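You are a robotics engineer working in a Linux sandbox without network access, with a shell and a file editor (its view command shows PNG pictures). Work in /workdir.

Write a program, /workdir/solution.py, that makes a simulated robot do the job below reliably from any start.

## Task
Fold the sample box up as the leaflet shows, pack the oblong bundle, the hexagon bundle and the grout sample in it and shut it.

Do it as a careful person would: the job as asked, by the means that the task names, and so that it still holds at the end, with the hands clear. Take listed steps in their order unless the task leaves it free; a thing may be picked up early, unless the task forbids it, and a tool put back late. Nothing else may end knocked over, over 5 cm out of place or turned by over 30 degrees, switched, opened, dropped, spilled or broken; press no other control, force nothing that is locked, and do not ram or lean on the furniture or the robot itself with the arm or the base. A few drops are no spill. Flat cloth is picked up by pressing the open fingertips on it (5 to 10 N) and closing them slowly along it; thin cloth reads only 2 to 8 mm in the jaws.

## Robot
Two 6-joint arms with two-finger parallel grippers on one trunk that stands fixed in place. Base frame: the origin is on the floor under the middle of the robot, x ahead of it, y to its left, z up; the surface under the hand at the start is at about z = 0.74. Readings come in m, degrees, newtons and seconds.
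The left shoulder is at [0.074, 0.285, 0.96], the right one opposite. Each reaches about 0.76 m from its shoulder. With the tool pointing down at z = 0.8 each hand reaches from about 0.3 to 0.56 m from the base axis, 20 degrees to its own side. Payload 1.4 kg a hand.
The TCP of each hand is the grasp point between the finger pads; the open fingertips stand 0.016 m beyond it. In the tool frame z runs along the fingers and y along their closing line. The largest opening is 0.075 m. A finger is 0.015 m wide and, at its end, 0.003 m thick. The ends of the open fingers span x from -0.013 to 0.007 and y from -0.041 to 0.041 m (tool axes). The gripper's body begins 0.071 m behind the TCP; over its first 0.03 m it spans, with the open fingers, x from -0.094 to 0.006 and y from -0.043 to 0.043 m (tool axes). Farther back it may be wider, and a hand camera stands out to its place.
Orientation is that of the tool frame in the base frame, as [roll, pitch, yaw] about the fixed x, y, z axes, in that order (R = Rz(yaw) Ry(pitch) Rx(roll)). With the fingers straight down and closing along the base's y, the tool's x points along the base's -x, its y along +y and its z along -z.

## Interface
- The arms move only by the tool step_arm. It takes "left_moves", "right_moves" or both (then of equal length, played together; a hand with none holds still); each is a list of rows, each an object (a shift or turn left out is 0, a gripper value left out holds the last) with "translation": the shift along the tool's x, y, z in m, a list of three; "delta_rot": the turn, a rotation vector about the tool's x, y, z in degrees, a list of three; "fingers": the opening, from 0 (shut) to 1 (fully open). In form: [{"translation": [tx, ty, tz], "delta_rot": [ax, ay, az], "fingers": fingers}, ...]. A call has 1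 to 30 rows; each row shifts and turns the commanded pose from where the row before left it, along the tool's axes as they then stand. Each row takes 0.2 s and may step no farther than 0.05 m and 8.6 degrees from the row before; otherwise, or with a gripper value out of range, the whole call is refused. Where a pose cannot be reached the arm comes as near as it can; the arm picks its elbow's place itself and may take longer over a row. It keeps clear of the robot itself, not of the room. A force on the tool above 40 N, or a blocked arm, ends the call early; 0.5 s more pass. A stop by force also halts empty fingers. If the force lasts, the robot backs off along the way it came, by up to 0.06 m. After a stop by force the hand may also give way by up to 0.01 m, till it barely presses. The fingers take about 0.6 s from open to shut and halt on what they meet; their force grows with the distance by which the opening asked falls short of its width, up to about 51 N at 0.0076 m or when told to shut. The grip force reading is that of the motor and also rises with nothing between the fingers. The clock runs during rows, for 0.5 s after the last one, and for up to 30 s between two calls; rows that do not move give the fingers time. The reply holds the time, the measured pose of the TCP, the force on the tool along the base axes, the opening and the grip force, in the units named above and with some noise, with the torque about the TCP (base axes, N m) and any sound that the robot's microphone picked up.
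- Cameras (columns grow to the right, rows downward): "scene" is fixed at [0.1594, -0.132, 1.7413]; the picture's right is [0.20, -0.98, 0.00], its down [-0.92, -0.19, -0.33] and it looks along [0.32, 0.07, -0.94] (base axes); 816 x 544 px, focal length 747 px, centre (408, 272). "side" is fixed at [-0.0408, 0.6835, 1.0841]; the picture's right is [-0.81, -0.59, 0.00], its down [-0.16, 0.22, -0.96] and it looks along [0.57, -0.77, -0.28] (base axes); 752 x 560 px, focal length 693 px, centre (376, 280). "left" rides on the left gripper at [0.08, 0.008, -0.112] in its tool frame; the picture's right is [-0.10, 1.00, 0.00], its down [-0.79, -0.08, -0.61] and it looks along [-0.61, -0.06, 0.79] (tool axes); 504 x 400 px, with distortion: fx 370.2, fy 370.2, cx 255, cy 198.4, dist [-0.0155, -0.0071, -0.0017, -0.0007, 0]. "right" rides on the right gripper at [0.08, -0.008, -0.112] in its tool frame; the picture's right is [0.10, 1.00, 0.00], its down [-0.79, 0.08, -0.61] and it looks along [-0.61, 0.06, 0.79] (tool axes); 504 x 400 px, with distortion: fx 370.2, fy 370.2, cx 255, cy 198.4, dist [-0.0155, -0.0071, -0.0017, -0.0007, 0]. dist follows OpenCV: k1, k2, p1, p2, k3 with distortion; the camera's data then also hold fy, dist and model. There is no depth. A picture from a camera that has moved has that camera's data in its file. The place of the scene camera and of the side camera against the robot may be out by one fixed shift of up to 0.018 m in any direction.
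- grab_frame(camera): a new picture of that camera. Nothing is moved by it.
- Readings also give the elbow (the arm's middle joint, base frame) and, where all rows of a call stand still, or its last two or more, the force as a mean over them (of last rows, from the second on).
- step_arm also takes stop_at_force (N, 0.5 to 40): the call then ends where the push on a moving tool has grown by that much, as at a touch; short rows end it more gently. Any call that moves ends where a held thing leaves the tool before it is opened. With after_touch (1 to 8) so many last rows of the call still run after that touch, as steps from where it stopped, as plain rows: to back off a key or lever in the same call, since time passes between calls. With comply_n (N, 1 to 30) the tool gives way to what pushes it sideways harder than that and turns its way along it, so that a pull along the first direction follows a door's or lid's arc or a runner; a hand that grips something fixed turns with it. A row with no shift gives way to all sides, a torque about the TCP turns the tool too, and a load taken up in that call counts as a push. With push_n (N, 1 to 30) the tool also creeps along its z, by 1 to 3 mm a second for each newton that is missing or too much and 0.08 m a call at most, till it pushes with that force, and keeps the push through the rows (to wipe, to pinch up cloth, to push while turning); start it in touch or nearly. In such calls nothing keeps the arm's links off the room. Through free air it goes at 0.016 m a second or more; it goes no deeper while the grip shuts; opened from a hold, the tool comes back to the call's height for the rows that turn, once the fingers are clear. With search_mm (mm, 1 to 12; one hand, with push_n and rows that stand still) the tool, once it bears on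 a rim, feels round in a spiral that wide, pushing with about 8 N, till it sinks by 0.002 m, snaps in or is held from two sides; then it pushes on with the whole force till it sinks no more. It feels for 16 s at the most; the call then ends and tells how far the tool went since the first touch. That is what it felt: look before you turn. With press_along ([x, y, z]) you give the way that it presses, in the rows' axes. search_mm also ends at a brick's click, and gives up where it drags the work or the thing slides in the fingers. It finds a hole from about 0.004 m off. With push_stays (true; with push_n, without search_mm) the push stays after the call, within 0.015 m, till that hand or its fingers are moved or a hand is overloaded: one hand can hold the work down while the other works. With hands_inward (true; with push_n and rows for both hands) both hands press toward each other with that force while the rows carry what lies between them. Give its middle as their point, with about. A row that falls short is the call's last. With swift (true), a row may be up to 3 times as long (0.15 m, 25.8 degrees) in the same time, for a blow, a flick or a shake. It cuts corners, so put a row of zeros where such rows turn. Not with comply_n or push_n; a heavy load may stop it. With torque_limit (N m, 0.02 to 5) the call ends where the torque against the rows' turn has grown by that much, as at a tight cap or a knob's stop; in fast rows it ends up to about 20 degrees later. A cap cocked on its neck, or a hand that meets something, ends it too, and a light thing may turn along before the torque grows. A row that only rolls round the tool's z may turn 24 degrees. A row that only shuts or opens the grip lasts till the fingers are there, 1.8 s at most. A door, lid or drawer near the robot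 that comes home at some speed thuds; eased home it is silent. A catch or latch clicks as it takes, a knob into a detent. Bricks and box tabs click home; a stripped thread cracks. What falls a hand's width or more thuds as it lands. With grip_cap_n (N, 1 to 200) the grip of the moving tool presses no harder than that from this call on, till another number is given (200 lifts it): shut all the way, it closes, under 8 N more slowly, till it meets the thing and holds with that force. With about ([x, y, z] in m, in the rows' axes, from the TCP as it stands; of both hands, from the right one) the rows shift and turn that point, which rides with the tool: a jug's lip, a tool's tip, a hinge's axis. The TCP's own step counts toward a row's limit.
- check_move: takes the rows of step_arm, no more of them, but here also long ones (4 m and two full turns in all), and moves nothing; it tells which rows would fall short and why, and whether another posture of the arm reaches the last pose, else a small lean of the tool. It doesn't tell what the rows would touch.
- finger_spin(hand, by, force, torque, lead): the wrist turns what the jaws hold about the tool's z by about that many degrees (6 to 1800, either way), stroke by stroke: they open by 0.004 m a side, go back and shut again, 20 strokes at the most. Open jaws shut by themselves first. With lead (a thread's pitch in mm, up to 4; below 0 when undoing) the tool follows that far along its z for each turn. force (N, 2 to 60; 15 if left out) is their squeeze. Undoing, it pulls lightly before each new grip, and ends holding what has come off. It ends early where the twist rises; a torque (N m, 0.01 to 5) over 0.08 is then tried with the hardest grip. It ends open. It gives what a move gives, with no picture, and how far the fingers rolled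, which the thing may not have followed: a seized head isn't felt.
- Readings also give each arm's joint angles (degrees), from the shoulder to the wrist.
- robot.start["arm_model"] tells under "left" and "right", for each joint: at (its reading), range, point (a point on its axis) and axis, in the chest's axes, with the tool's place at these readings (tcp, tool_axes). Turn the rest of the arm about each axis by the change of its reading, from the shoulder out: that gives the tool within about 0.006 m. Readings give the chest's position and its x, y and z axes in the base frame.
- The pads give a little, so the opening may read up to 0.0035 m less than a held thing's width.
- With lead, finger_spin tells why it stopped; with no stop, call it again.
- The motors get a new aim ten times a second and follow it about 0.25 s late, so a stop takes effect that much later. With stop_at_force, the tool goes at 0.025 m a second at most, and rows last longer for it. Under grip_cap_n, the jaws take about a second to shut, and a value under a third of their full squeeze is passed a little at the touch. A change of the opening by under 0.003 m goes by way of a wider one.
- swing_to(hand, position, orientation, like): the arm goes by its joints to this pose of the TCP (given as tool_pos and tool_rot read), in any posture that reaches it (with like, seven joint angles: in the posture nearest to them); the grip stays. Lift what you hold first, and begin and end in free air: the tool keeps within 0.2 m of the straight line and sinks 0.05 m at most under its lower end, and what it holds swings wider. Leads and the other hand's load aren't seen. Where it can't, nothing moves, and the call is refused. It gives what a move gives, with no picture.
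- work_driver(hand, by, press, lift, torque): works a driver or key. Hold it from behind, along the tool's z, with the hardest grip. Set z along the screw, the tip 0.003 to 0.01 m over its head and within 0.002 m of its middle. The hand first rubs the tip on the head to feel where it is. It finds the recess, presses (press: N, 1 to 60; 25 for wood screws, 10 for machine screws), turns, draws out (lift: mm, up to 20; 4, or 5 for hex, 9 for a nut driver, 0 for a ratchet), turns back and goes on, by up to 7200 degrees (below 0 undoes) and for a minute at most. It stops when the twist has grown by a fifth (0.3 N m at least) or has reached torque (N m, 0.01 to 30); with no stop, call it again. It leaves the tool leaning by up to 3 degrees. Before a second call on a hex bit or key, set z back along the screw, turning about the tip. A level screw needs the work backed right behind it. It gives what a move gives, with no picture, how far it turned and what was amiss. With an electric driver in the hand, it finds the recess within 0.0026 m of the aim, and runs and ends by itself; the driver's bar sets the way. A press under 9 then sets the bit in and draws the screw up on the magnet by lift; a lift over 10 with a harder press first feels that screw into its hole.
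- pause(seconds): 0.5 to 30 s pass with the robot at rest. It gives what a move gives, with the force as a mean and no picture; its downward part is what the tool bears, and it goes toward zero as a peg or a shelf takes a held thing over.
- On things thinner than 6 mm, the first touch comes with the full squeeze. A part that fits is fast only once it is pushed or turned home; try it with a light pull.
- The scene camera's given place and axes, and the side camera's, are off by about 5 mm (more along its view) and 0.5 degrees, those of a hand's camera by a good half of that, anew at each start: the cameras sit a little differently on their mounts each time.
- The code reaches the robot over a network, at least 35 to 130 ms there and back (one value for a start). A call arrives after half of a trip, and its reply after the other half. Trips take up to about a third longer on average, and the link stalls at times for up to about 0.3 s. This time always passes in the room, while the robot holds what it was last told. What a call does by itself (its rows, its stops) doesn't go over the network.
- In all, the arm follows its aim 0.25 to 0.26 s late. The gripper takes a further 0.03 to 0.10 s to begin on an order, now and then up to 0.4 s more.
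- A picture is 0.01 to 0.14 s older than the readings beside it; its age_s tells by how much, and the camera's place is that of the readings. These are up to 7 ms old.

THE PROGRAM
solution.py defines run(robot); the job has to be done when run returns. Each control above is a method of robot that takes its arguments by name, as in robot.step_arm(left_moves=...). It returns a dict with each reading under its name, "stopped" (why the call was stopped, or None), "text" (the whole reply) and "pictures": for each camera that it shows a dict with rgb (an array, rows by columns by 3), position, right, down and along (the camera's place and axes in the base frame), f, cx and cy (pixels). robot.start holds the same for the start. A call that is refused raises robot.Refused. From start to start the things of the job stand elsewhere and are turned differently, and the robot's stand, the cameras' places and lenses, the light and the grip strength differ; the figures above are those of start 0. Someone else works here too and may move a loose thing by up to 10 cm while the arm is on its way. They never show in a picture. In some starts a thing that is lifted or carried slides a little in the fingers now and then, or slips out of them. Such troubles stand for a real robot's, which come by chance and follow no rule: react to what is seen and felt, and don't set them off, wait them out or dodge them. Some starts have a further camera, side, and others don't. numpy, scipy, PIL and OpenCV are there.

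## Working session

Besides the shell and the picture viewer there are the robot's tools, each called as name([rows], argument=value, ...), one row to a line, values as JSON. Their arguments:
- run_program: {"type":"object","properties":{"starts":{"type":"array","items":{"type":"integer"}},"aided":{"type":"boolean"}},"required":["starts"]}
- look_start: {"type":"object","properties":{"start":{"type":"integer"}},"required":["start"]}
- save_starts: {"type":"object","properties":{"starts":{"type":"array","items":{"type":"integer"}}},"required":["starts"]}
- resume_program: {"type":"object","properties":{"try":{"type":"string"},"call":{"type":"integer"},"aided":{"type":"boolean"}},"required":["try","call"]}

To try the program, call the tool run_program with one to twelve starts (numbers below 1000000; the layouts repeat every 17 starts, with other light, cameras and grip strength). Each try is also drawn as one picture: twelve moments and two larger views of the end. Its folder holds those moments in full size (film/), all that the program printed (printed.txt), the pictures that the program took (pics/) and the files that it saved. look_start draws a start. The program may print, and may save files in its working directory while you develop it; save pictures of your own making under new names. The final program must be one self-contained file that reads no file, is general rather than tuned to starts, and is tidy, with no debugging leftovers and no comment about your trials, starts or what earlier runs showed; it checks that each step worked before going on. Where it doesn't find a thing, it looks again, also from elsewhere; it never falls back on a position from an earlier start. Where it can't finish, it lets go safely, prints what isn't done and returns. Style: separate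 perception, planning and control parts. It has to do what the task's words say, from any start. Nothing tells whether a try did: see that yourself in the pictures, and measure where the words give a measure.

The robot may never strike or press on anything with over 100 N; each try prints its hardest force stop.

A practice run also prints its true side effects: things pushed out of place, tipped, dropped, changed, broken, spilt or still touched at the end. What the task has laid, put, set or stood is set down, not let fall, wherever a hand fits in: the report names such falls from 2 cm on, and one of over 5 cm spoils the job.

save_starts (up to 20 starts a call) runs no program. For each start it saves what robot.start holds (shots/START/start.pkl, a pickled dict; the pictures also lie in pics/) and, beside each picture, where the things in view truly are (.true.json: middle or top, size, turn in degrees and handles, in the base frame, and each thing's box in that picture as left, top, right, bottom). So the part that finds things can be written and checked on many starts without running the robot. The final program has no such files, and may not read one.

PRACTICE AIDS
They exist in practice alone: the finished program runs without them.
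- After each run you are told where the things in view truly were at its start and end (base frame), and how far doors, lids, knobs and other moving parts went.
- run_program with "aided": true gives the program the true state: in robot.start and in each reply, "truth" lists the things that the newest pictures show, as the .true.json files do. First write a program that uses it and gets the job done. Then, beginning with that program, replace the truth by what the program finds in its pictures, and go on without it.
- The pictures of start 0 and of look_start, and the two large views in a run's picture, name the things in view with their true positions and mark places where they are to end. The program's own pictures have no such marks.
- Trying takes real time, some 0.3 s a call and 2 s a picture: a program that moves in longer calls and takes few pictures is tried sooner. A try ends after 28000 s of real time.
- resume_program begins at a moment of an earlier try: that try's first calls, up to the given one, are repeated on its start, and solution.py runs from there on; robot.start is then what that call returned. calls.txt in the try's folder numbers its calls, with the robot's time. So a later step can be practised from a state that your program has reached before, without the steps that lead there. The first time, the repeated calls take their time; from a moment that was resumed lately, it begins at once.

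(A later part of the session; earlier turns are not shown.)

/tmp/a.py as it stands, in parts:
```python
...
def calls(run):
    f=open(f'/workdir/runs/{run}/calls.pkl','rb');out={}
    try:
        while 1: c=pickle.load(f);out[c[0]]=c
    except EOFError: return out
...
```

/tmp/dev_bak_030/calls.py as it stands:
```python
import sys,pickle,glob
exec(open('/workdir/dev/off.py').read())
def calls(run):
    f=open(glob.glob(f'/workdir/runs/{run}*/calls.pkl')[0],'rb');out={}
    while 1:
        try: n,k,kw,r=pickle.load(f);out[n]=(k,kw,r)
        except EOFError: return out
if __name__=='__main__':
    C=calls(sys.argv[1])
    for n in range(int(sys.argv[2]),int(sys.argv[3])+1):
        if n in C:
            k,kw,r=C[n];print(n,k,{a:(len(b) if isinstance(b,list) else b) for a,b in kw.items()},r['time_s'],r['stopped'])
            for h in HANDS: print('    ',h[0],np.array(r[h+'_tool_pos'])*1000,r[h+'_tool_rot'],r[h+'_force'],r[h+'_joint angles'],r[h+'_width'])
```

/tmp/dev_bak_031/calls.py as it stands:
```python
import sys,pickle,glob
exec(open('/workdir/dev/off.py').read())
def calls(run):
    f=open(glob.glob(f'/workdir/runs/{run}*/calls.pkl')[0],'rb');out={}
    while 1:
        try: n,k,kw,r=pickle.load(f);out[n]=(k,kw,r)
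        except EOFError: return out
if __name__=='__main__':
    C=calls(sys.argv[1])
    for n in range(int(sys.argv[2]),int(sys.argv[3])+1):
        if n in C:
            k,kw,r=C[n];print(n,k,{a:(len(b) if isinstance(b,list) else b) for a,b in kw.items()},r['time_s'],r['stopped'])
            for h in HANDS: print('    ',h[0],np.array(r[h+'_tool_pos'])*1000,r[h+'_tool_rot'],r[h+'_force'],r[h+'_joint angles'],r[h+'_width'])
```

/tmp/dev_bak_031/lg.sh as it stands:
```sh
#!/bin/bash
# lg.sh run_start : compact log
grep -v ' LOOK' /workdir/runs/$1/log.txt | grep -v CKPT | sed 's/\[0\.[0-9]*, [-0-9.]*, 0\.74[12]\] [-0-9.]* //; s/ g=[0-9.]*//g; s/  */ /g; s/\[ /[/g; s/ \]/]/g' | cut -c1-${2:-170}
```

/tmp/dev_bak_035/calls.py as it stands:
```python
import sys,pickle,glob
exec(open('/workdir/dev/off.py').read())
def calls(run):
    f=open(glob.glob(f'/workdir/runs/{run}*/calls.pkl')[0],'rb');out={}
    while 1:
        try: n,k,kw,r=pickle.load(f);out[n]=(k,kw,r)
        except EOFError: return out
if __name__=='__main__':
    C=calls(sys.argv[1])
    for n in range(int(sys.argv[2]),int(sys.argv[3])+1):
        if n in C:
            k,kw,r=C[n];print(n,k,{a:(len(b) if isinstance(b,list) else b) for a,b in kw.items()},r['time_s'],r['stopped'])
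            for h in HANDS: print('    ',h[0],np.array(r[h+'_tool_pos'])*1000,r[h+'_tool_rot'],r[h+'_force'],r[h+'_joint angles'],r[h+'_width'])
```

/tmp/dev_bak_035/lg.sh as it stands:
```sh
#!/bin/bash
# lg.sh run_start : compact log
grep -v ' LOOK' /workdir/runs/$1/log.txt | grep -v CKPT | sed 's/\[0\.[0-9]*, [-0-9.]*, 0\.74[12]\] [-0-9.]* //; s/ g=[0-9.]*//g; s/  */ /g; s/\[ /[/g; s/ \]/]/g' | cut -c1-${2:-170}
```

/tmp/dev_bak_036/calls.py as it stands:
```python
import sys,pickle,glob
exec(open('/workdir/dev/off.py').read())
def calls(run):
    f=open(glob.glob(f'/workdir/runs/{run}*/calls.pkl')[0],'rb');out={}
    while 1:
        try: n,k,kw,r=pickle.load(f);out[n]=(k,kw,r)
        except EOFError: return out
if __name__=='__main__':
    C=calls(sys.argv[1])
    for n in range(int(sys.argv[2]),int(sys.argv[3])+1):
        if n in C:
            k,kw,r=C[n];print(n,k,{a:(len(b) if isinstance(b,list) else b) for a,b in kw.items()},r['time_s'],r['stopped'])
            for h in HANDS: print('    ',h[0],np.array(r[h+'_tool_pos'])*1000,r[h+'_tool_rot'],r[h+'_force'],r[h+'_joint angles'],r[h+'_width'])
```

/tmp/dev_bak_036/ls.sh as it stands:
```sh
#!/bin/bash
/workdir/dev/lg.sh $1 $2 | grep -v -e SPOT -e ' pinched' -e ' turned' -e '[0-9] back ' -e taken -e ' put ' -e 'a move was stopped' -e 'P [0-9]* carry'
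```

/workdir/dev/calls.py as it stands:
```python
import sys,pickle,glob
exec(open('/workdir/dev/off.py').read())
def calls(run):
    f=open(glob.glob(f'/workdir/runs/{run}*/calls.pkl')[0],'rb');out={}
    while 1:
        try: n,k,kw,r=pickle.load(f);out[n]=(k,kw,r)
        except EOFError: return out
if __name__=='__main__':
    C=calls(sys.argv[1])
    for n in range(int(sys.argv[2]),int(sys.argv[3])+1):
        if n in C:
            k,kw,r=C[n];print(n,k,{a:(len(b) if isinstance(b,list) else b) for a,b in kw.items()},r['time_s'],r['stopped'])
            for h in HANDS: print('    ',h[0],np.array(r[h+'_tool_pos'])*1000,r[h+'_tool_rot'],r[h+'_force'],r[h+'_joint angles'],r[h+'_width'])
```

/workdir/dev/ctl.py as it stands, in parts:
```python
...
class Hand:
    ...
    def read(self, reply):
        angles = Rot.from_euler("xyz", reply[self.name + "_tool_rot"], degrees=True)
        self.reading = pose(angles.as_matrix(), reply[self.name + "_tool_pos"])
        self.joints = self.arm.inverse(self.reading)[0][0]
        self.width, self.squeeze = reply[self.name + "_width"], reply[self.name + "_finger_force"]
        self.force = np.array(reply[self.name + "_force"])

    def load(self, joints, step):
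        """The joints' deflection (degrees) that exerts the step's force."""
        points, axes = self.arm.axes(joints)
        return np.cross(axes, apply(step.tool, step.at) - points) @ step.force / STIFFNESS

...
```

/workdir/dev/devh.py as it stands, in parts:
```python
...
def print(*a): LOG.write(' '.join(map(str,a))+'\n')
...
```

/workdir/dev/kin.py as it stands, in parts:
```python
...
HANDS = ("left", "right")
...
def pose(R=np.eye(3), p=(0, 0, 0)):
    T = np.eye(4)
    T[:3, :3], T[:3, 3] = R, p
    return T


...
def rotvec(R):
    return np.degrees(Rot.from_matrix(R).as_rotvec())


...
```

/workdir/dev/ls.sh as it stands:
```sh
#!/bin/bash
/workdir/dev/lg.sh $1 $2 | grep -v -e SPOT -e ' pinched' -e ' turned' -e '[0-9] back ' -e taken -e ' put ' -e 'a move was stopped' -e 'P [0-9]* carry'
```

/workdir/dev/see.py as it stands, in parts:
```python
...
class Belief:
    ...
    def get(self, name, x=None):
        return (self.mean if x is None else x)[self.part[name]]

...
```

```bash
cd /workdir/dev; cat kin.py model.py shape.py; cat lg.sh
```

```text
import copy

import numpy as np
import cv2
from scipy.spatial.transform import Rotation as Rot

X, Y, Z = np.eye(3)
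NONE = np.zeros(3)
HANDS = ("left", "right")
STIFFNESS = np.radians([80.0, 80.0, 80.0, 10.0, 10.0, 10.0])


def unit(v):
    v = np.asarray(v, float)
    return v / np.linalg.norm(v, axis=-1, keepdims=True)


def turn(axis, degrees):
    return cv2.Rodrigues(unit(axis) * np.radians(degrees))[0]


def pose(R=np.eye(3), p=(0, 0, 0)):
    T = np.eye(4)
    T[:3, :3], T[:3, 3] = R, p
    return T


def inv(T):
    return pose(T[:3, :3].T, -T[:3, :3].T @ T[:3, 3])


def apply(T, points):
    return np.asarray(points, float) @ T[:3, :3].T + T[:3, 3]


def about(point, axis, degrees):
    R = turn(axis, degrees)
    return pose(R, np.asarray(point, float) - R @ point)


def shifted(T, by):
    T = T.copy()
    T[..., :3, 3] += by
    return T


def rotvec(R):
    return np.degrees(Rot.from_matrix(R).as_rotvec())


def aim(along, x_hint):
    """Tool axes with the fingers along one direction and x nearest to another."""
    z = unit(along)
    y = unit(np.cross(z, x_hint))
    return np.stack([np.cross(y, z), y, z], 1)


def blend(A, B, s):
    w = Rot.from_matrix(A[:3, :3].T @ B[:3, :3]).as_rotvec()
    return pose(A[:3, :3] @ cv2.Rodrigues(w * s)[0], A[:3, 3] * (1 - s) + B[:3, 3] * s)


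def wrap(degrees):
    return (np.asarray(degrees) + 180.0) % 360.0 - 180.0


class Arm:
    """Closed-form kinematics: base yaw, three parallel pitch joints, wrist yaw and roll."""

    def __init__(self, model, chest):
        used = [0, 1, 3, 4, 5, 6]
        self.at = np.array(model["at"])[used]
        self.range = np.array(model["range"])[used]
        self.point = apply(chest, model["point"])[used]
        self.axis = unit(np.array(model["axis"])[used] @ chest[:3, :3].T)
        self.tool = chest @ pose(Rot.from_matrix(np.array(model["tool_axes"]).T).as_matrix(), model["tcp"])
        p, a = self.point, self.axis
        wrist = p[5] + a[5] * ((p[4] - p[5]) @ a[5])
        self.wrist_in_tool = apply(inv(self.tool), wrist)
        out = np.cross(a[1], Z)
        self.heading = np.arctan2(out[1], out[0])
        flat = lambda v: complex(v @ out, v @ Z)
        self.shoulder = flat(p[1] - p[0])
        self.upper, self.fore, self.neck = flat(p[2] - p[1]), flat(p[3] - p[2]), flat(wrist - p[3])
        self.neck_axis, self.crook = flat(a[4]), 0.06j / (0.245 + 0.06j) * 1.1
        self.wrist_at = self._wrist_angles(self.tool[None, :3, :3], a[1][None], a[4][None])

    def _wrist_angles(self, R, normal, neck_axis):
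        roll_axis = R[:, :, 2] * np.sign(self.axis[5] @ self.tool[:3, 2])
        yaw = np.arctan2((np.cross(normal, roll_axis) * neck_axis).sum(1), (normal * roll_axis).sum(1))
        roll = np.arctan2((np.cross(neck_axis, R[:, :, 0]) * roll_axis).sum(1), (neck_axis * R[:, :, 0]).sum(1))
        return np.degrees(np.stack([yaw, roll], 1))

    def forward(self, q):
        T = np.eye(4)
        for point, axis, change in zip(self.point, self.axis, q - self.at):
            T = T @ about(point, axis, change)
        return T @ self.tool

    def inverse(self, poses):
        """Joint angles, margin to the joints' ends (degrees) and skeleton for many tool poses."""
        poses = np.asarray(poses).reshape(-1, 4, 4)
        R = poses[:, :3, :3]
        wrist = poses[:, :3, 3] + R @ self.wrist_in_tool
        d = wrist - self.point[0]
        heading = np.arctan2(d[:, 1], d[:, 0])
        out = np.stack([np.cos(heading), np.sin(heading), 0 * heading], 1)
        normal = np.cross(Z, out)
        side = np.sign(np.cross(self.axis[1], self.tool[:3, 2]) @ self.axis[4])
        neck_axis = side * unit(np.cross(normal, R[:, :, 2]) + 1e-12)
        neck_turn = ((neck_axis * out).sum(1) + 1j * neck_axis[:, 2]) / self.neck_axis
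        neck_turn /= np.abs(neck_turn)
        goal = np.hypot(d[:, 0], d[:, 1]) + 1j * d[:, 2] - self.neck * neck_turn - self.shoulder
        a, b, c = abs(self.upper), abs(self.fore), np.abs(goal)
        cos = (a * a + c * c - b * b) / (2 * a * c)
        upper = a * goal / c * np.exp(1j * np.arccos(np.clip(cos, -1, 1)))
        pitch = -np.degrees(np.angle([upper / self.upper, (goal - upper) / self.fore, neck_turn]))
        sign = np.sign(self.axis[1:4] @ self.axis[1])
        change = np.column_stack([np.degrees(heading - self.heading) * np.sign(self.axis[0, 2]),
                                  pitch[0], (pitch[1] - pitch[0]) * sign[1], (pitch[2] - pitch[1]) * sign[2],
                                  self._wrist_angles(R, normal, neck_axis) - self.wrist_at])
        middle = self.range.mean(1)
        q = middle + wrap(self.at + change - middle)
        margin = np.minimum(q - self.range[:, 0], self.range[:, 1] - q).min(1)
        margin = np.minimum(margin, (a + b - 0.004 - c) * 600)
        lift = lambda w: self.point[0] + w.real[:, None] * out + w.imag[:, None] * Z
        shoulder = np.full(len(R), self.shoulder)
        crook = upper + (goal - upper) * self.crook
        skeleton = np.stack([lift(shoulder), lift(shoulder + upper), lift(shoulder + crook), lift(shoulder + goal),
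                             wrist, wrist - 0.06 * neck_axis], 1)
        return q, margin, skeleton

    def axes(self, q):
        """A point on each joint's axis and its direction, at these joint angles."""
        T, points, axes = np.eye(4), [], []
        for point, axis, change in zip(self.point, self.axis, q - self.at):
            points.append(apply(T, point))
            axes.append(T[:3, :3] @ axis)
            T = T @ about(point, axis, change)
        return np.array(points), np.array(axes)

    def strained(self, tools, force):
        """The poses to command so that the soft joints exert this force at these poses."""
        shoulder, elbow, _, neck, wrist, motor = self.inverse(tools)[2].transpose(1, 0, 2)
        normal = unit(np.cross(Z, wrist - self.point[0]))
        joints = [(self.point[0] + 0 * wrist, Z + 0 * wrist), (shoulder, normal), (elbow, normal), (neck, normal),
                  (wrist, unit(wrist - motor)), (wrist, tools[:, :3, 2])]
        out = tools.copy()
        for (point, axis), stiffness in list(zip(joints, STIFFNESS))[::-1]:
            give = np.radians(np.cross(axis, tools[:, :3, 3] - point) @ force / stiffness)
            R = Rot.from_rotvec(axis * give[:, None]).as_matrix()
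            out[:, :3, :3] = R @ out[:, :3, :3]
            out[:, :3, 3] = point + np.einsum("nij,nj->ni", R, out[:, :3, 3] - point)
        return out


# ----------------------------------------------------------------------------- the box
# Box frame: origin on the table under the middle of the floor, u across, v toward the lid.

CARD = 0.003
HALF_U, HALF_V, WALL = 0.0915, 0.0815, 0.051
EAR_V, EAR_END = 0.078, 0.136
TOP_V, INNER_V, INNER_END, TAB_END = -0.1325, -0.1395, -0.189, -0.192
LID_V, FLAP_V, FLAP_END = 0.1325, 0.2855, 0.3285
WING_U, WING_END = 0.0875, 0.1305


def _mirror(points, su=1, sv=1):
    points = np.array(points, float) * [su, sv]
    return points if su * sv > 0 else points[::-1]


def _symmetric(half):
    return np.vstack([half, _mirror(half, -1)])


def _panels():
    """name: (parent, point on the crease, crease axis, outline in the flat blank, anticlockwise)."""
    edge = HALF_U + WALL
    side = [(HALF_U, -EAR_V), (edge, -EAR_V), (edge, EAR_V), (HALF_U, EAR_V)]
    ear = [(0.0945, EAR_V), (0.141, EAR_V), (0.141, 0.116), (0.1315, EAR_END), (0.0945, EAR_END)]
    wing = [(WING_U, 0.1385), (0.0985, 0.1415), (0.1095, 0.1505), (0.1205, 0.1655), (WING_END, 0.1865),
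            (WING_END, 0.2625), (WING_U, 0.2795)]
    inner = [(0.034, INNER_END), (0.034, TAB_END), (0.067, TAB_END), (0.067, INNER_END), (0.0875, INNER_END),
             (0.089, INNER_V)]
    panels = {
        "floor": (None, (0, 0), Z, _symmetric([(HALF_U, -HALF_V), (HALF_U, HALF_V)])),
        "front": ("floor", (0, -HALF_V), -X, _symmetric([(HALF_U, TOP_V), (HALF_U, -HALF_V)])),
        "top": ("front", (0, TOP_V), -X, _symmetric([(0.089, INNER_V), (0.089, TOP_V)])),
        "inner": ("top", (0, INNER_V), -X, _symmetric(inner)),
        "back": ("floor", (0, HALF_V), X, _symmetric([(HALF_U, HALF_V), (HALF_U, LID_V)])),
        "lid": ("back", (0, LID_V), X, _symmetric([(WING_U, LID_V), (WING_U, FLAP_V)])),
        "flap": ("lid", (0, FLAP_V), X, _symmetric([(0.0815, FLAP_V), (0.0715, FLAP_END)])),
    }
    for name, s in (("near", -1), ("far", 1)):
        panels[name] = ("floor", (s * HALF_U, 0), -s * Y, _mirror(side, s))
        panels[name + " front ear"] = (name, (0, -EAR_V), -X, _mirror(ear, s, -1))
        panels[name + " back ear"] = (name, (0, EAR_V), X, _mirror(ear, s))
        panels[name + " wing"] = ("lid", (s * WING_U, 0), -s * Y, _mirror(wing, s))
    return panels


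PANELS = _panels()
CREASES = [name for name in PANELS if name != "floor"]
SLOTS = [_mirror([(0.0325, -0.0732), (0.070, -0.0732), (0.070, -0.078), (0.0325, -0.078)], s) for s in (-1, 1)]


def panel_frames(angles):
    """Where each panel of the flat blank is carried by these crease angles, in the box frame."""
    frames = {}
    for name, (parent, point, axis, _) in PANELS.items():
        frames[name] = np.eye(4) if parent is None else \
            frames[parent] @ about([*point, CARD / 2], axis, angles.get(name, 0.0))
    return frames


def crease_moment(crease, angle, rest):
    """What it takes (N m) to hold a crease at this angle: it springs at first, then gives at an even moment."""
    _, _, axis, ring = PANELS[crease]
    return np.ptp(ring @ axis[:2]) * (1.15 + 0.003 * angle) * np.clip((angle - rest) / (0.79 * rest + 13), 0, 1)


def at_height(points, z):
    points = np.asarray(points, float)
    return np.column_stack([points, np.broadcast_to(z, len(points))])


# ----------------------------------------------------------------------------- the gripper
# Outline of one finger in tool axes (y counted from its inner face), down the back and up the inner face.

TIP, OPEN = 0.0148, 0.075
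FINGER = np.array([(9.0, 21.6, -53.9), (7.4, 6.8, -13.8), (6.7, 2.35, 14.3),
                   (5.4, 0, 14.85), (-5.95, 0, 14.6), (-26.45, 0, -11.95)]) / 1000

ITEMS = {"oblong bundle": np.array([0.102, 0.051, 0.021]), "hexagon bundle": np.array([0.059, 0.051, 0.021]),
         "grout sample": np.array([0.049, 0.049, 0.03])}


# ----------------------------------------------------------------------------- shapes, as balls (x, y, z, radius)

def finger_balls(width):
    balls = []
    for up, count in ((2.5, 3), (11, 4), (21, 4), (34, 4), (50, 4), (68, 4)):
        thick = 2.3 + 0.16 * up + 0.21 * max(up - 28, 0)
        radius = thick / 2 + 1
        for x in np.linspace(-6 - 0.78 * up + radius, 7.5 + 0.03 * up - radius, count):
            balls += [(x, side * (500 * width + thick / 2), 1000 * TIP - up, radius) for side in (-1, 1)]
    return np.array(balls) / 1000


BODY = np.array([(x, y, -80, 15) for x in (-81, -44, -7) for y in (-32, 0, 32)] +
                [(-85, y, -62, 11) for y in (-30, 0, 30)] +
                [(-44, 0, -105, 33), (-44, 0, -135, 33), (-44, 0, -168, 40),
                 (0, 0, -104, 10), (20, 0, -106, 10), (40, 0, -108, 10), (60, 0, -110, 10), (82, 0, -114, 22)]) / 1000


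def carried(frames, balls):
    centres = np.einsum("nij,kj->nki", frames[:, :3, :3], balls[:, :3]) + frames[:, None, :3, 3]
    return np.concatenate([centres, np.broadcast_to(balls[:, 3:], (*centres.shape[:2], 1))], 2)


def hand_balls(tools, width):
    return carried(tools, np.vstack([finger_balls(width), BODY]))


def thing_balls(name):
    length, width, height = ITEMS[name] / 2
    return np.array([(x, y, 0, height + 0.002) for x in np.linspace(height - length, length - height, 4)
                     for y in (height - width, width - height)])


def arm_balls(skeleton):
    """Balls along the upper arm, the forearm and the wrist's links."""
    shoulder, elbow, crook, neck, wrist, motor = skeleton.transpose(1, 0, 2)
    links = [(shoulder, elbow, 0.046, 5), (elbow, crook, 0.05, 1), (crook, neck, 0.042, 5), (neck, wrist, 0.04, 2),
             (neck, motor, 0.038, 2)]
    return np.stack([np.column_stack([a + (b - a) * (i + 1) / count, np.full(len(a), radius)])
                     for a, b, radius, count in links for i in range(count)], 1)
#!/bin/bash
# lg.sh run_start [width] : compact log
grep -v -e ' LOOK' -e "\['hardest press" /workdir/runs/$1/log.txt | sed "s/, 'hardest press[^']*'//; s/array//g; s/\.\([] ]\)/\1/g; s/  */ /g; s/\[ /[/g; s/ \]/]/g; s/ tilt=/ t/g; s/ az=/ a/g; s/ x=/ x/g; s/ at=/ /g; s/ c=/ /g; s/miss=//g; s/ CHECK//; s/PLAN/P/; s/hand out of reach, approached as far as the arm can/OOR/; s/; the commanded pose is now the measured one//; s/ (the readings are from after the stop)//; s/the force on the tool passed its limit/FORCE/" | cut -c1-${2:-130}
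```

```bash
cd /workdir; for s in 13 30; do echo == $s; dev/ls.sh 037_start$s 120 | grep -v '^ *[0-9]* [0-9]*/[0-9]* at' | tail -n +8 | head -60; done
```

```text
== 13
DONE the near side 92 t=160 near=95 nfe=-41 nbe=-41
P 92 slide [41 2 30] 1 0.00 l 0.00 [-122 55 0] t5 a-0 x90 | -
P 103 lift far 0.72 l 0.72 [74 55 3] t7 a74 x98 | -
 115 rolled 0 l: w=48.4 [9 -3 10]
 121 rolled 0 l: w=49.8 [-6 -3 7]
P 125 far 1.39 l 0.92 55.0 t40 a68 x171 | r 0.00 [-25 30 3] t0 a-180 x120
 141 over far=62 0 l: w=0.0 [4 -3 1] r: w=0.0 [1 1 2]
 165 over far=147 fbe=-28 ffe=-28 0 l: w=0.0 [-6 -6 -2] r: w=0.0 [1 -0 2]
DONE the far side 172 t=301 near=94 nfe=-41 nbe=-41 far=87 ffe=-15 fbe=-15
P 172 near front ear 150 lead 22 1.04 r 0.17 [-121 -116 0] t10 a-82 x70 | l 0.07 [50 165 3] t12 a120 x151
DONE the near front ear 193 t=351 near=89 nfe=88 nbe=-41 far=88 ffe=-15 fbe=-15
P 193 slide [39 -1 10] 1 0.00 l 0.00 [-122 0 0] t1 a-180 x90 | -
P 204 far front ear 150 lead 22 1.24 r 0.68 [121 -116 0] t20 a-91 x-97 | l 0.07 [-50 110 3] t12 a120 x-150
DONE the far front ear 224 t=435 near=89 nfe=88 nbe=-41 far=88 ffe=88 fbe=-15
P 224 slide [39 5 -10] 1 0.00 l 0.00 [-122 0 0] t1 a-180 x90 | -
P 235 near back ear 150 lead 44 1.20 l 0.15 [-121 116 0] t15 a91 x-93 | r 0.00 [0 -165 3] t0 a-180 x180
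DONE the near back ear 256 t=535 near=89 nfe=88 nbe=88 far=88 ffe=88 fbe=-15
P 256 far back ear 150 lead 0 1.23 l 0.93 [121 116 0] t16 a68 x75 | r 0.00 [50 -165 3] t0 a-180 x180
DONE the far back ear 276 t=584 near=89 nfe=88 nbe=88 far=88 ffe=88 fbe=88
DONE the near front ear 277 t=584 near=89 nfe=88 nbe=88 far=88 ffe=88 fbe=88
DONE the far front ear 278 t=584 near=89 nfe=88 nbe=88 far=88 ffe=88 fbe=88
P 278 lift front 2.01 r 2.01 [8 -120 3] t24 a171 x164 | -
 >> 287 ["right OOR: row 9 (row 9: the arm would meet the robot's body; short by 0.007 m and 1.0 degrees)"]
P 290 slide [43 5 -10] 1 0.12 r 0.12 [-122 -55 0] t0 a-180 x-90 | -
P 303 lift front 1.56 r 1.56 [0 -120 3] t19 a-179 x171 | -
 >> 305 ['heard: thud, thud']
 >> 314 ['stopped in row 8 (right hand): FORCE at 43 N']
P 317 lift front 1.23 r 1.23 [0 -120 3] t13 a-175 x171 | -
 330 rolled 0 r: w=46.2 [2 -4 12]
 338 rolled 0 r: w=46.8 [2 -2 12]
 348 rolled 0 r: w=47.2 [4 -4 12]
 356 rolled 0 r: w=47.3 [1 -4 12]
 366 rolled 0 r: w=46.3 [3 -4 12]
P 370 lift front 1.31 r 1.31 [0 -120 3] t13 a-175 x171 | -
 383 rolled 0 r: w=46.8 [1 -2 12]
 391 rolled 0 r: w=46.4 [1 -4 12]
 401 rolled 0 r: w=46.6 [2 -3 12]
 409 rolled 0 r: w=47.6 [3 -4 12]
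 419 rolled 0 r: w=46.4 [2 -4 12]
the front wall: its edge did not come up
P 426 lift front 1.31 r 1.31 [0 -120 3] t13 a-175 x171 | -
 439 rolled 0 r: w=46.9 [1 -4 12]
 447 rolled 0 r: w=47.3 [2 -8 12]
 457 rolled 0 r: w=46.1 [1 -7 13]
 465 rolled 0 r: w=46.8 [3 -3 12]
 475 rolled 0 r: w=46.7 [3 -4 12]
P 479 lift front 1.32 r 1.32 [0 -120 3] t13 a-175 x171 | -
 492 rolled 0 r: w=46.8 [4 -4 12]
 500 rolled 0 r: w=47.3 [1 -1 12]
 510 rolled 0 r: w=47.3 [1 -5 12]
 518 rolled 0 r: w=46.8 [2 -5 13]
 528 rolled 0 r: w=46.8 [2 -5 13]
the front wall: its edge did not come up
DONE the front wall 536 t=1019 near=92 nfe=77 nbe=88 far=71 ffe=88 fbe=88
FAILURE the front wall
== 30
P 95 near 0.74 r 0.33 55.0 t16 a158 x-92 | l 0.33 [25 60 3] t24 a30 x-115
 116 over near=152 nbe=-48 nfe=-48 0 l: w=0.0 [5 -2 5] r: w=0.4 [4 2 -3]
DONE the near side 123 t=217 near=91 nfe=-30 nbe=-27
P 123 slide [41 2 30] 1 0.00 l 0.00 [-122 55 0] t2 a-0 x90 | -
P 135 lift far 0.74 l 0.74 [74 55 3] t7 a74 x98 | -
 145 rolled 0 l: w=59.9 [3 -5 6]
P 149 far 1.20 l 0.63 55.0 t24 a68 x138 | r 0.52 [-25 60 3] t24 a-90 x90
 166 over far=59 0 l: w=0.0 [2 -4 1] r: w=0.4 [3 2 4]
 192 over far=145 fbe=-24 ffe=-24 0 l: w=0.0 [-6 -5 -2] r: w=0.4 [2 2 4]
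DONE the far side 199 t=352 near=91 nfe=-30 nbe=-26 far=87 ffe=-13 fbe=-13
P 199 near front ear 150 lead 0 1.05 r 0.38 [-121 -116 0] t14 a-116 x59 | l 0.21 [50 165 3] t12 a60 x179
 >> 216 ['stopped in row 6 (right hand): the arm was blocked']
DONE the near front ear 219 t=401 near=88 nfe=88 nbe=-26 far=87 ffe=-13 fbe=-13
P 219 slide [39 -1 0] 1 0.00 l 0.00 [-122 0 0] t1 a-180 x90 | -
P 230 far front ear 150 lead 0 0.86 r 0.64 [121 -116 0] t21 a-69 x-77 | l 0.07 [-50 110 3] t12 a60 x-151
DONE the far front ear 254 t=488 near=89 nfe=88 nbe=-26 far=86 ffe=82 fbe=-13
P 254 near back ear 150 lead 44 1.14 l 0.17 [-121 116 0] t10 a78 x-107 | r 0.00 [-50 -165 3] t0 a-180 x180
 >> 259 ['stopped in row 4 (right hand): FORCE at 42 N']
P 263 near back ear 150 lead 44 1.36 l 0.31 [-121 116 0] t15 a76 x-107 | r 0.07 [-50 -165 3] t12 a-120 x150
 >> 269 ['stopped in row 3 (right hand): FORCE at 42 N']
P 273 near back ear 150 lead 44 1.51 l 0.39 [-121 116 0] t5 a83 x-107 | r 0.12 [0 -165 3] t12 a-120 x150
P 291 near back ear 150 lead 22 1.04 l 0.33 [-121 116 0] t2 a-0 x-114 | r 0.12 [-50 -110 3] t12 a-120 x150
 >> 296 ['stopped in row 4 (right hand): FORCE at 40 N']
DONE the near back ear 301 t=614 back=-3 lid=-4 near=91 nfe=88 far=59 ffe=66 fbe=-10
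FAILURE the near back ear
```

```bash
cd /workdir; grep -E '^(28[0-9]|29[0-9]|30[0-9]|31[0-9]) LOOK' runs/037_start13/log.txt | cut -c1-200; python3 dev/calls.py 037_start13 296 306; ls runs/037_start13 | grep -E '^o(29|30|31)'; cat dev/mont.py
```

```text
282 LOOK left NO [388.8  46.8 -10.6] ([0.4, 0.052], -10.0, 0) near=90/90 nfe=89/89 nbe=89/89 far=89/89 ffe=89/89 fbe=89/89
283 LOOK right ok [388.7  46.8 -10.7] ([0.4, 0.052], -10.0, 0) near=90/90 nfe=89/89 nbe=89/89 far=89/89 ffe=89/89 fbe=89/89
285 LOOK right ok [388.6  46.8 -10.7] ([0.4, 0.052], -10.0, 0) near=90/90 nfe=89/89 nbe=89/89 far=89/89 ffe=89/89 fbe=89/89
289 LOOK left NO [388.6  46.8 -10.7] ([0.386, 0.039], -12.0, 0) near=90/90 nfe=88/88 nbe=88/88 far=88/88 ffe=88/88 fbe=88/88
290 LOOK right ok [381.5  36.6 -12.7] ([0.386, 0.039], -12.0, 0) near=90/90 nfe=88/88 nbe=88/88 far=88/88 ffe=88/88 fbe=88/88
293 LOOK left ok [379.   35.6 -13.6] ([0.384, 0.042], -13.0, 0) near=81/81 nfe=88/88 nbe=88/88 far=88/88 ffe=88/88 fbe=88/88
294 LOOK right NO [379.   35.6 -13.6] ([0.384, 0.042], -13.0, 0) near=81/81 nfe=88/88 nbe=88/88 far=88/88 ffe=88/88 fbe=88/88
302 LOOK right NO [430.  50. -10.] ([0.343, 0.084], 18.0, 0) near=92/92 nfe=78/78 nbe=88/88 far=72/72 ffe=88/88 fbe=88/88
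303 LOOK left NO [430.  50. -10.] ([0.343, 0.084], 18.0, 0) near=92/92 nfe=78/78 nbe=88/88 far=72/72 ffe=88/88 fbe=88/88
306 LOOK left NO [430.  50. -10.] ([0.055, 0.131], 167.0, 99) near=92 nfe=78 nbe=88 far=72 ffe=88 fbe=88
307 LOOK right NO [430.  50. -10.] ([-0.153, 0.321], -73.0, 0) near=92 nfe=78 nbe=88 far=72 ffe=88 fbe=88
309 LOOK right NO [430.  50. -10.] ([-0.153, 0.321], -73.0, 0) near=92 nfe=78 nbe=88 far=72 ffe=88 fbe=88
316 LOOK left NO [430.  50. -10.] ([-0.153, 0.321], -73.0, 0) near=92 nfe=78 nbe=88 far=72 ffe=88 fbe=88
317 LOOK right NO [430.  50. -10.] ([-0.153, 0.321], -73.0, 0) near=92 nfe=78 nbe=88 far=72 ffe=88 fbe=88
296 step_arm {'right_moves': 1} 634.9 None
     l [ 322.9  144.7 1123.6] [157.5, -59.4, -59.7] [1.1, 0.4, -0.1] [-2.4, -8.1, 0.0, 108.2, 75.8, 28.1, 107.5] 0.0224
     r [198.2 -26.6 755.6] [167.0, -10.8, -101.3] [-6.6, -2.4, 2.3] [60.8, 46.9, 0.0, 96.9, 50.5, 80.9, -17.8] 0.0299
297 step_arm {'right_moves': 1} 635.7 None
     l [ 322.8  144.7 1123.6] [157.5, -59.4, -59.6] [1.7, 1.2, 0.4] [-2.4, -8.1, 0.0, 108.2, 75.8, 28.1, 107.5] 0.0224
     r [201.1 -26.8 758.1] [166.7, -10.7, -101.5] [-9.3, -2.6, 3.2] [60.2, 46.8, 0.0, 96.4, 51.2, 80.7, -18.2] 0.0291
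298 step_arm {'right_moves': 1} 636.5 None
     l [ 322.8  144.7 1123.6] [157.5, -59.4, -59.6] [1.9, 1.5, 1.3] [-2.4, -8.1, 0.0, 108.2, 75.8, 28.1, 107.5] 0.0224
     r [205.9 -27.  764.7] [166.4, -11.1, -102.2] [-11.7, -1.3, 4.7] [59.4, 46.6, 0.0, 95.0, 53.1, 80.6, -18.3] 0.0291
299 step_arm {'right_moves': 6, 'grip_cap_n': 30} 639.0 None
     l [ 322.7  144.6 1123.5] [157.5, -59.4, -59.6] [1.5, 0.8, 0.8] [-2.4, -8.1, 0.0, 108.2, 75.8, 28.1, 107.5] 0.0224
     r [223.  -21.4 761.8] [169.3, -8.9, -102.3] [-6.6, -0.9, 2.6] [58.5, 46.6, 0.0, 94.3, 51.0, 82.8, -19.1] 0.0002
300 step_arm {'right_moves': 8} 641.2 None
     l [ 322.5  144.5 1123.6] [157.5, -59.4, -59.6] [1.1, 1.1, 0.7] [-2.4, -8.2, 0.0, 108.2, 75.8, 28.1, 107.5] 0.0224
     r [226.4 -26.2 764. ] [162.4, -14.2, -96.9] [-12.1, 0.3, 12.0] [57.0, 53.5, 0.0, 84.2, 62.7, 80.3, -25.6] 0.0002
301 step_arm {'right_moves': 6, 'grip_cap_n': 200} 643.2 None
     l [ 322.5  144.4 1123.6] [157.3, -59.4, -59.4] [-0.2, 0.9, -0.7] [-2.4, -8.2, 0.0, 108.2, 75.8, 28.1, 107.6] 0.0224
     r [264.6 -24.  791.1] [167.1, -13.1, -98.9] [-2.6, 0.2, 5.3] [54.0, 52.0, 0.0, 78.4, 67.1, 84.4, -26.5] 0.0215
305 step_arm {'left_moves': 19, 'right_moves': 19} 655.5 None
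     l [ 257.4  105.9 1106.3] [-128.7, -54.9, -146.3] [1.6, 0.6, 0.4] [6.5, -16.6, 0.0, 123.2, 56.0, 22.1, 80.1] 0.0224
     r [ 357.7 -119.1  790.9] [-172.8, 11.3, 164.9] [3.0, 2.3, -1.2] [32.3, 32.7, 0.0, 106.6, 38.4, 103.2, 47.9] 0.0746
o290_right.jpg
o293_left.jpg
o294_right.jpg
o302_right.jpg
o303_left.jpg
o306_left.jpg
o307_right.jpg
o309_right.jpg
o316_left.jpg
o317_right.jpg
import sys,glob
from PIL import Image,ImageDraw
# mont.py run cols width name...
run=glob.glob('/workdir/runs/'+(sys.argv[1] if '_' in sys.argv[1] else '%03d_*'%int(sys.argv[1])))[0];cols=int(sys.argv[2]);w=int(sys.argv[3])
fs=[]
for n in sys.argv[4:]: fs+=sorted(glob.glob(f'{run}/pics/{n}*.png')+glob.glob(f'{run}/{n}*.png')+glob.glob(f'{run}/{n}*.jpg'))
h=int(w*.78);M=Image.new('RGB',(cols*w,-(-len(fs)//cols)*h))
for i,f in enumerate(fs):
    im=Image.open(f).convert('RGB');k=min(w/im.width,h/im.height);im=im.resize((int(im.width*k),int(im.height*k)),Image.LANCZOS);ImageDraw.Draw(im).text((3,3),f.split('/')[-1],fill=(255,255,0));M.paste(im,(i%cols*w,i//cols*h))
M.save('/tmp/m.png')
```

```bash
cd /workdir; grep -E '^(25[0-9]|26[0-9]|27[0-9]) LOOK' runs/037_start30/log.txt | cut -c1-200; python3 dev/calls.py 037_start30 256 262; ls runs/037_start30 | grep -E '^o(25|26)'
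```

```text
252 LOOK right ok [390.2  -5.4   0.9] ([0.418, 0.012], 1.0, 0) near=89/89 nfe=88/88 nbe=-27/-27 far=87/87 ffe=82/82 fbe=-13
253 LOOK left ok [396.6   0.   -0.9] ([0.418, 0.012], 1.0, 0) near=89/89 nfe=88/88 nbe=-27/-27 far=87/87 ffe=82/82 fbe=-13
254 LOOK scene ok [403.4   3.9  -0.1] ([0.418, 0.012], 1.0, 0) near=89/89 nfe=88/88 nbe=-27/-27 far=87/87 ffe=82/82 fbe=-13
257 LOOK left NO [403.4   3.9  -0.1] ([0.386, -0.018], -21.0, 0) near=89/89 nfe=88/88 nbe=-27/-27 far=70/70 ffe=67/67 fbe=-13
258 LOOK right NO [403.4   3.9  -0.1] ([0.386, -0.018], -21.0, 0) near=89/89 nfe=88/88 nbe=-27/-27 far=70/70 ffe=67/67 fbe=-13
262 LOOK left NO [403.4   3.9  -0.1] ([0.385, -0.019], -22.0, 3) near=89/89 nfe=88/88 nbe=-27/-27 far=66/66 ffe=66/66 fbe=-13
263 LOOK right NO [403.4   3.9  -0.1] ([0.385, -0.019], -22.0, 3) near=89/89 nfe=88/88 nbe=-27/-27 far=66/66 ffe=66/66 fbe=-13
266 LOOK left NO [403.4   3.9  -0.1] ([0.377, -0.034], -49.0, 3) near=89/89 nfe=88/88 nbe=-27/-27 far=58/58 ffe=65/65 fbe=-11/-11
267 LOOK right NO [403.4   3.9  -0.1] ([0.377, -0.034], -50.0, 3) near=89/89 nfe=88/88 nbe=-27/-27 far=58/58 ffe=65/65 fbe=-11/-11
272 LOOK left NO [403.4   3.9  -0.1] ([0.379, -0.032], -49.0, 0) back=-4/-4 near=89/89 nfe=88/88 nbe=-27/-27 far=56/56 ffe=68/68 fbe=-10/-10
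273 LOOK right NO [403.4   3.9  -0.1] ([0.38, -0.032], -49.0, 0) back=-3/-3 near=89/89 nfe=88/88 nbe=-27/-27 far=56/56 ffe=68/68 fbe=-10/-10
276 LOOK left NO [403.4   3.9  -0.1] ([0.415, -0.034], -42.0, 8) back=-2/-2 near=89/89 nfe=88/88 nbe=-27/-27 far=52/52 ffe=75/75 fbe=-10/-10
277 LOOK right NO [403.4   3.9  -0.1] ([0.415, -0.034], -42.0, 8) back=-2/-2 near=89/89 nfe=88/88 nbe=-27/-27 far=52/52 ffe=75/75 fbe=-10/-10
256 step_arm {'left_moves': 10, 'right_moves': 10} 503.8 None
     l [306.8 120.1 833.9] [-178.0, -11.2, -108.2] [2.0, -0.6, -0.9] [21.9, 13.6, 0.0, 127.8, 35.9, 79.0, 94.2] 0.0603
     r [ 423.  -122.9  811.5] [171.9, 16.4, 178.3] [2.3, 1.4, 3.0] [23.2, 30.4, 0.0, 105.8, 25.6, 89.4, 23.9] 0.0021
259 step_arm {'right_moves': 4, 'left_moves': 4} 508.0 stopped in row 4 (right hand): the force on the tool passed its limit at 42 N (the readings are from after the stop); the commanded pose is now the measured one
     l [307.6 119.6 835.2] [-177.6, -11.3, -108.2] [0.0, -0.3, 0.5] [21.9, 13.4, 0.0, 127.9, 35.6, 78.9, 94.3] 0.0603
     r [ 425.5 -121.1  812.2] [171.1, 14.9, 177.8] [0.5, 0.1, 2.1] [22.8, 31.7, 0.0, 103.5, 27.6, 88.1, 24.1] 0.002
260 step_arm {'left_moves': 5, 'grip_cap_n': 200} 509.6 None
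     l [308.  119.2 862. ] [-177.6, -11.3, -108.2] [0.0, 0.5, -2.0] [21.9, 9.9, 0.0, 124.8, 42.1, 78.9, 94.3] 0.0603
     r [ 427.3 -120.2  812.3] [170.9, 15.4, 177.8] [0.4, -0.8, 0.7] [22.8, 31.7, 0.0, 103.6, 27.0, 88.1, 24.0] 0.002
261 step_arm {'right_moves': 5, 'grip_cap_n': 200} 511.2 None
     l [308.1 118.9 862. ] [-177.6, -11.3, -108.2] [0.3, 0.2, -1.3] [22.0, 10.0, 0.0, 124.8, 42.0, 78.9, 94.3] 0.0603
     r [ 424.  -121.8  834.6] [171.7, 14.9, 178.1] [0.8, 0.3, -2.6] [23.0, 29.2, 0.0, 101.6, 32.2, 88.6, 23.9] 0.002
o252_right.jpg
o253_left.jpg
o254_scene.jpg
o257_left.jpg
o258_right.jpg
o262_left.jpg
o263_right.jpg
o266_left.jpg
o267_right.jpg
```

```bash
cd /workdir; grep -h "out of reach" runs/037_start*/log.txt | cut -c1-260 | head -5; grep -c "out of reach" runs/037_start*/log.txt | tr '\n' ' '; python3 dev/calls.py 037_start13 286 295 | grep -v '^     l'
```

```text
  >> 257 ['right hand out of reach, approached as far as the arm can: row 22 (row 22: the arm would meet the other arm; short by 0.003 m and 4.0 degrees)']
the far front ear: a move was stopped: out of reach
  >> 258 ['right hand out of reach, approached as far as the arm can: row 4 (row 4: the arm would meet the other arm; short by 0.025 m and 0.0 degrees)']
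  >> 335 ["right hand out of reach, approached as far as the arm can: row 8 (row 8: the arm would meet the robot's body; short by 0.008 m and 2.0 degrees)"]
the front wall: a move was stopped: out of reach
runs/037_start0/log.txt:3 runs/037_start11/log.txt:5 runs/037_start13/log.txt:2 runs/037_start15/log.txt:10 runs/037_start23/log.txt:5 runs/037_start26/log.txt:6 runs/037_start30/log.txt:0 runs/037_start32/log.txt:4 runs/037_start34/log.txt:0 runs/037_start43/log.txt:9 runs/037_start47/log.txt:0 runs/037_start9/log.txt:5 286 step_arm {'right_moves': 1} 607.8 None
     r [363.2 -81.7 779. ] [170.7, 26.3, 150.4] [0.8, -0.3, 1.1] [39.0, 26.1, 0.0, 123.7, 10.8, 110.4, 62.9] 0.075
287 step_arm {'right_moves': 9} 610.2 None
     r [354.6 -83.1 762.4] [172.0, 25.0, 152.2] [2.9, 4.1, 17.0] [39.2, 28.4, 0.0, 124.8, 8.8, 109.3, 62.2] 0.0742
288 step_arm {'right_moves': 7, 'grip_cap_n': 200} 612.3 None
     r [ 310.6 -118.8  801.4] [-171.9, 17.0, 158.2] [0.6, 0.1, -1.7] [39.0, 23.9, 0.0, 118.0, 37.0, 108.7, 61.9] 0.075
292 step_arm {'left_moves': 20, 'right_moves': 20} 628.9 None
     r [229.1 -17.5 789.3] [170.1, -8.9, -100.7] [-0.1, -1.3, 1.6] [58.7, 44.2, 0.0, 91.3, 56.3, 83.9, -20.5] 0.0304
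295 step_arm {'right_moves': 4} 634.1 None
     r [196.1 -25.8 754.3] [166.9, -10.6, -101.1] [-3.3, 1.9, 3.8] [61.0, 46.9, 0.0, 97.2, 50.0, 80.7, -17.8] 0.0297
```

```bash
cd /workdir; cat > dev/an4.py <<'E'
import pickle,sys,re,numpy as np
sys.path.insert(0,'/workdir/dev');from kin import *
np.set_printoptions(precision=0,suppress=True)
def P(r,h): return pose(Rot.from_euler('xyz',r[h+'_tool_rot'],degrees=True).as_matrix(),r[h+'_tool_pos'])
for s in sys.argv[1:]:
    log=open(f'/workdir/runs/{s}/log.txt').read()
    oor={int(m[1]):m[2] for m in re.finditer(r'>> (\d+) \[.(\w+ hand out of reach[^\n]*)',log)}
    f=open(f'/workdir/runs/{s}/calls.pkl','rb');C={};left=0
    while 1:
        try:n,k,kw,r=pickle.load(f)
        except EOFError:break
        if k!='step_arm':continue
        for h in HANDS:
            if h not in C: C[h]=P(r,h);continue
            rows=kw.get(h+'_moves',[])
            for w in rows: C[h]=C[h]@pose(Rot.from_rotvec(w['delta_rot'],degrees=True).as_matrix(),w['translation'])
            if r['stopped'] and rows: C[h]=P(r,h)
        if n in oor: hh=oor[n].split()[0];left=4;print(s,n,len(kw[hh+'_moves']),oor[n][-105:].split('(')[-1][:110])
        if left:
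            left-=1;D=C[hh][:3,3]-P(r,hh)[:3,3];print('    ',n,'cmd-read',1000*D,rotvec(C[hh][:3,:3]@P(r,hh)[:3,:3].T),r['stopped'] and 'STOP')
E
python3 dev/an4.py 037_start13 037_start0 037_start43 | head -60
```

```text
037_start13 287 9 row 9: the arm would meet the robot's body; short by 0.007 m and 1.0 degrees)"]
     287 cmd-read [-73. -52. -40.] [-11.  15.   1.] None
     288 cmd-read [-4.  3.  7.] [1. 1. 1.] None
     292 cmd-read [-9.  1. -3.] [-0.  2.  1.] None
     295 cmd-read [ 11.   2. -12.] [ 1. -3.  1.] None
037_start0 257 22 row 22: the arm would meet the other arm; short by 0.003 m and 4.0 degrees)']
     257 cmd-read [-1.  7.  1.] [-1. -1. -3.] None
037_start0 258 6 row 4: the arm would meet the other arm; short by 0.025 m and 0.0 degrees)']
     258 cmd-read [-3.  8. 62.] [-0. -1. -3.] None
     259 cmd-read [-3.  8. 62.] [-0. -1. -3.] None
     264 cmd-read [-16.  11.  63.] [ 0. -0. -3.] None
     265 cmd-read [-16.  11.  63.] [ 0. -0. -3.] None
037_start43 100 6 row 2: the arm would meet the other arm; short by 0.005 m and 0.0 degrees)']
     100 cmd-read [-36. -37. -60.] [-12.   4.   1.] None
037_start43 101 5 row 4: the arm would meet the other arm; short by 0.021 m and 1.0 degrees)']
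     101 cmd-read [-1. -2. 33.] [-1. -0. -0.] None
     102 cmd-read [-1. -2. 33.] [-1. -0. -0.] None
     106 cmd-read [-0.  0. 29.] [-1.  1.  1.] None
     107 cmd-read [-1.  0. 29.] [-1.  1.  1.] None
037_start43 209 4 row 2: the arm would meet the other arm; short by 0.007 m and 0.0 degrees)']
     209 cmd-read [ -34.  -38. -102.] [-12.   4.   2.] None
037_start43 210 5 row 4: the arm would meet the other arm; short by 0.021 m and 1.0 degrees)']
     210 cmd-read [ 2. -3. 65.] [-2. -2.  1.] None
     211 cmd-read [ 2. -3. 65.] [-2. -2.  1.] None
037_start43 215 30 row 2: the arm would meet the other arm; short by 0.011 m and 1.0 degrees)']
     215 cmd-read [ -97.   10. -103.] [-7. -4. 49.] None
037_start43 216 5 row 4: the arm would meet the other arm; short by 0.021 m and 1.0 degrees)']
     216 cmd-read [ 99. 404. 344.] [-47.  -7. 158.] None
     217 cmd-read [ 99. 404. 343.] [-47.  -7. 158.] None
```

```bash
cd /workdir; sed -i "s/r\['stopped'\] and 'STOP')/r['stopped'] and 'STOP',len(kw.get(hh+'_moves',[])),n in oor)/; s/left=4;/left=7;/; s/if left:/if left and kw.get(hh+'_moves'):/" dev/an4.py; python3 dev/an4.py 037_start0 037_start15 037_start26 | cut -c1-120 | head -70
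```

```text
037_start0 257 22 row 22: the arm would meet the other arm; short by 0.003 m and 4.0 degrees)']
     257 cmd-read [-1.  7.  1.] [-1. -1. -3.] None 22 True
037_start0 258 6 row 4: the arm would meet the other arm; short by 0.025 m and 0.0 degrees)']
     258 cmd-read [-3.  8. 62.] [-0. -1. -3.] None 6 True
     264 cmd-read [-16.  11.  63.] [ 0. -0. -3.] None 30 False
     265 cmd-read [-16.  11.  63.] [ 0. -0. -3.] None 1 False
     278 cmd-read [-7. 12. 58.] [-1. -1. -2.] None 16 False
     291 cmd-read [-1. 14. 55.] [-1. -1. -2.] None 28 False
     294 cmd-read [-1.  9. 59.] [-1. -0. -3.] None 4 False
     296 cmd-read [ 4. 16. 58.] [ 1. -1. -2.] None 4 False
037_start15 237 8 row 8: the arm would meet the other arm; short by 0.006 m and 1.0 degrees)']
     237 cmd-read [-8. -4.  5.] [-0. -1. -2.] None 8 True
037_start15 238 6 row 4: the arm would meet the other arm; short by 0.022 m and 1.0 degrees)']
     238 cmd-read [-7. -5. 65.] [-1. -1. -2.] None 6 True
     242 cmd-read [-6. -0. 61.] [-1. -1. -1.] None 30 False
     243 cmd-read [-5. -0. 61.] [-1. -1. -1.] None 5 False
     254 cmd-read [ 2. -4. 58.] [ 0. -2. -2.] None 30 False
     255 cmd-read [ 4. -5. 60.] [ 0. -2. -2.] None 2 False
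     258 cmd-read [-3. -5. 55.] [ 0. -0. -3.] None 4 False
     259 cmd-read [-32.  11.  35.] [ 3.  5. -2.] None 6 False
037_start15 340 9 row 6: the arm would meet the robot's body; short by 0.018 m and 4.0 degrees)"]
     340 cmd-read [-101.  -53.  -33.] [-10.  22.   2.] None 9 True
     341 cmd-read [-45. -21. -14.] [-5. 14.  2.] None 7 False
     344 cmd-read [-43. -22.  -9.] [-5. 13.  2.] None 6 False
     348 cmd-read [-45. -23. -15.] [-6. 13.  2.] None 3 False
037_start15 351 3 row 2: the arm would meet the robot's body; short by 0.016 m and 0.0 degrees)"]
     351 cmd-read [-72. -36. -53.] [-6. 14.  2.] None 3 True
     352 cmd-read [-55. -27. -47.] [-6. 13.  2.] None 6 False
     356 cmd-read [-65. -26. -56.] [-5. 14.  3.] None 23 False
     359 cmd-read [-80. -39. -56.] [-6. 14.  2.] None 4 False
     360 cmd-read [-72. -33. -50.] [-5. 13.  2.] None 1 False
     361 cmd-read [-71. -32. -48.] [-5. 13.  2.] None 1 False
     362 cmd-read [-71. -32. -49.] [-5. 13.  2.] None 1 False
037_start15 806 11 row 11: the arm would meet the other arm; short by 0.014 m and 3.0 degrees)']
     806 cmd-read [ -1. -14.  10.] [ 2. -1. -0.] None 11 True
     807 cmd-read [ -1. -14.  16.] [ 1. -2. -0.] None 5 False
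037_start15 808 7 row 6: the arm would meet the other arm; short by 0.021 m and 0.0 degrees)']
     808 cmd-read [ 3.  2. 38.] [-1.  0.  0.] None 7 True
     813 cmd-read [ 2.  3. 45.] [ 1.  1. -1.] None 23 False
     825 cmd-read [ 8.  4. 38.] [-1. -0.  1.] None 30 False
     826 cmd-read [ 8.  6. 38.] [-0. -0.  0.] None 10 False
     829 cmd-read [-1.  4. 32.] [-0.  1.  0.] None 4 False
     830 cmd-read [-57. -39. -17.] [-10.  12.   0.] None 6 False
     831 cmd-read [-57. -38. -16.] [-10.  12.   0.] None 3 False
037_start26 77 6 row 2: the arm would meet the other arm; short by 0.007 m and 0.0 degrees)']
     77 cmd-read [-33. -36. -62.] [-11.   5.   1.] None 6 True
037_start26 78 5 row 4: the arm would meet the other arm; short by 0.023 m and 1.0 degrees)']
     78 cmd-read [-5.  0. 33.] [-0. -1. -1.] None 5 True
     83 cmd-read [-6. -4. 32.] [-0.  0. -1.] None 30 False
     84 cmd-read [-6. -4. 32.] [-0.  0. -1.] None 20 False
     87 cmd-read [-3. -2. 27.] [ 1. -1. -1.] None 4 False
     88 cmd-read [-39.  36. -23.] [10.  6. -1.] None 6 False
     89 cmd-read [-38.  37. -24.] [10.  6. -1.] None 3 False
     90 cmd-read [-39.  36. -24.] [10.  6. -1.] None 3 False
037_start26 276 30 row 27: the arm would meet the other arm; short by 0.004 m and 5.0 degrees)']
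     276 cmd-read [ 8. 19. -4.] [  1.  -0. -20.] None 30 True
037_start26 277 6 row 4: the arm would meet the other arm; short by 0.027 m and 1.0 degrees)']
     277 cmd-read [ 8. 19. 57.] [  1.  -1. -20.] None 6 True
     283 cmd-read [ 6. 63. 63.] [  2.  -1. -19.] None 30 False
     284 cmd-read [ 8. 70. 61.] [  2.  -0. -19.] None 7 False
     287 cmd-read [ 5. 63. 29.] [ -0.   1. -19.] None 4 False
     288 cmd-read [ 0. 61. 21.] [ -0.   2. -19.] None 1 False
     289 cmd-read [-3. 59. 14.] [ -1.   2. -19.] None 1 False
     290 cmd-read [-7. 56. 10.] [ -1.   3. -19.] None 1 False
```

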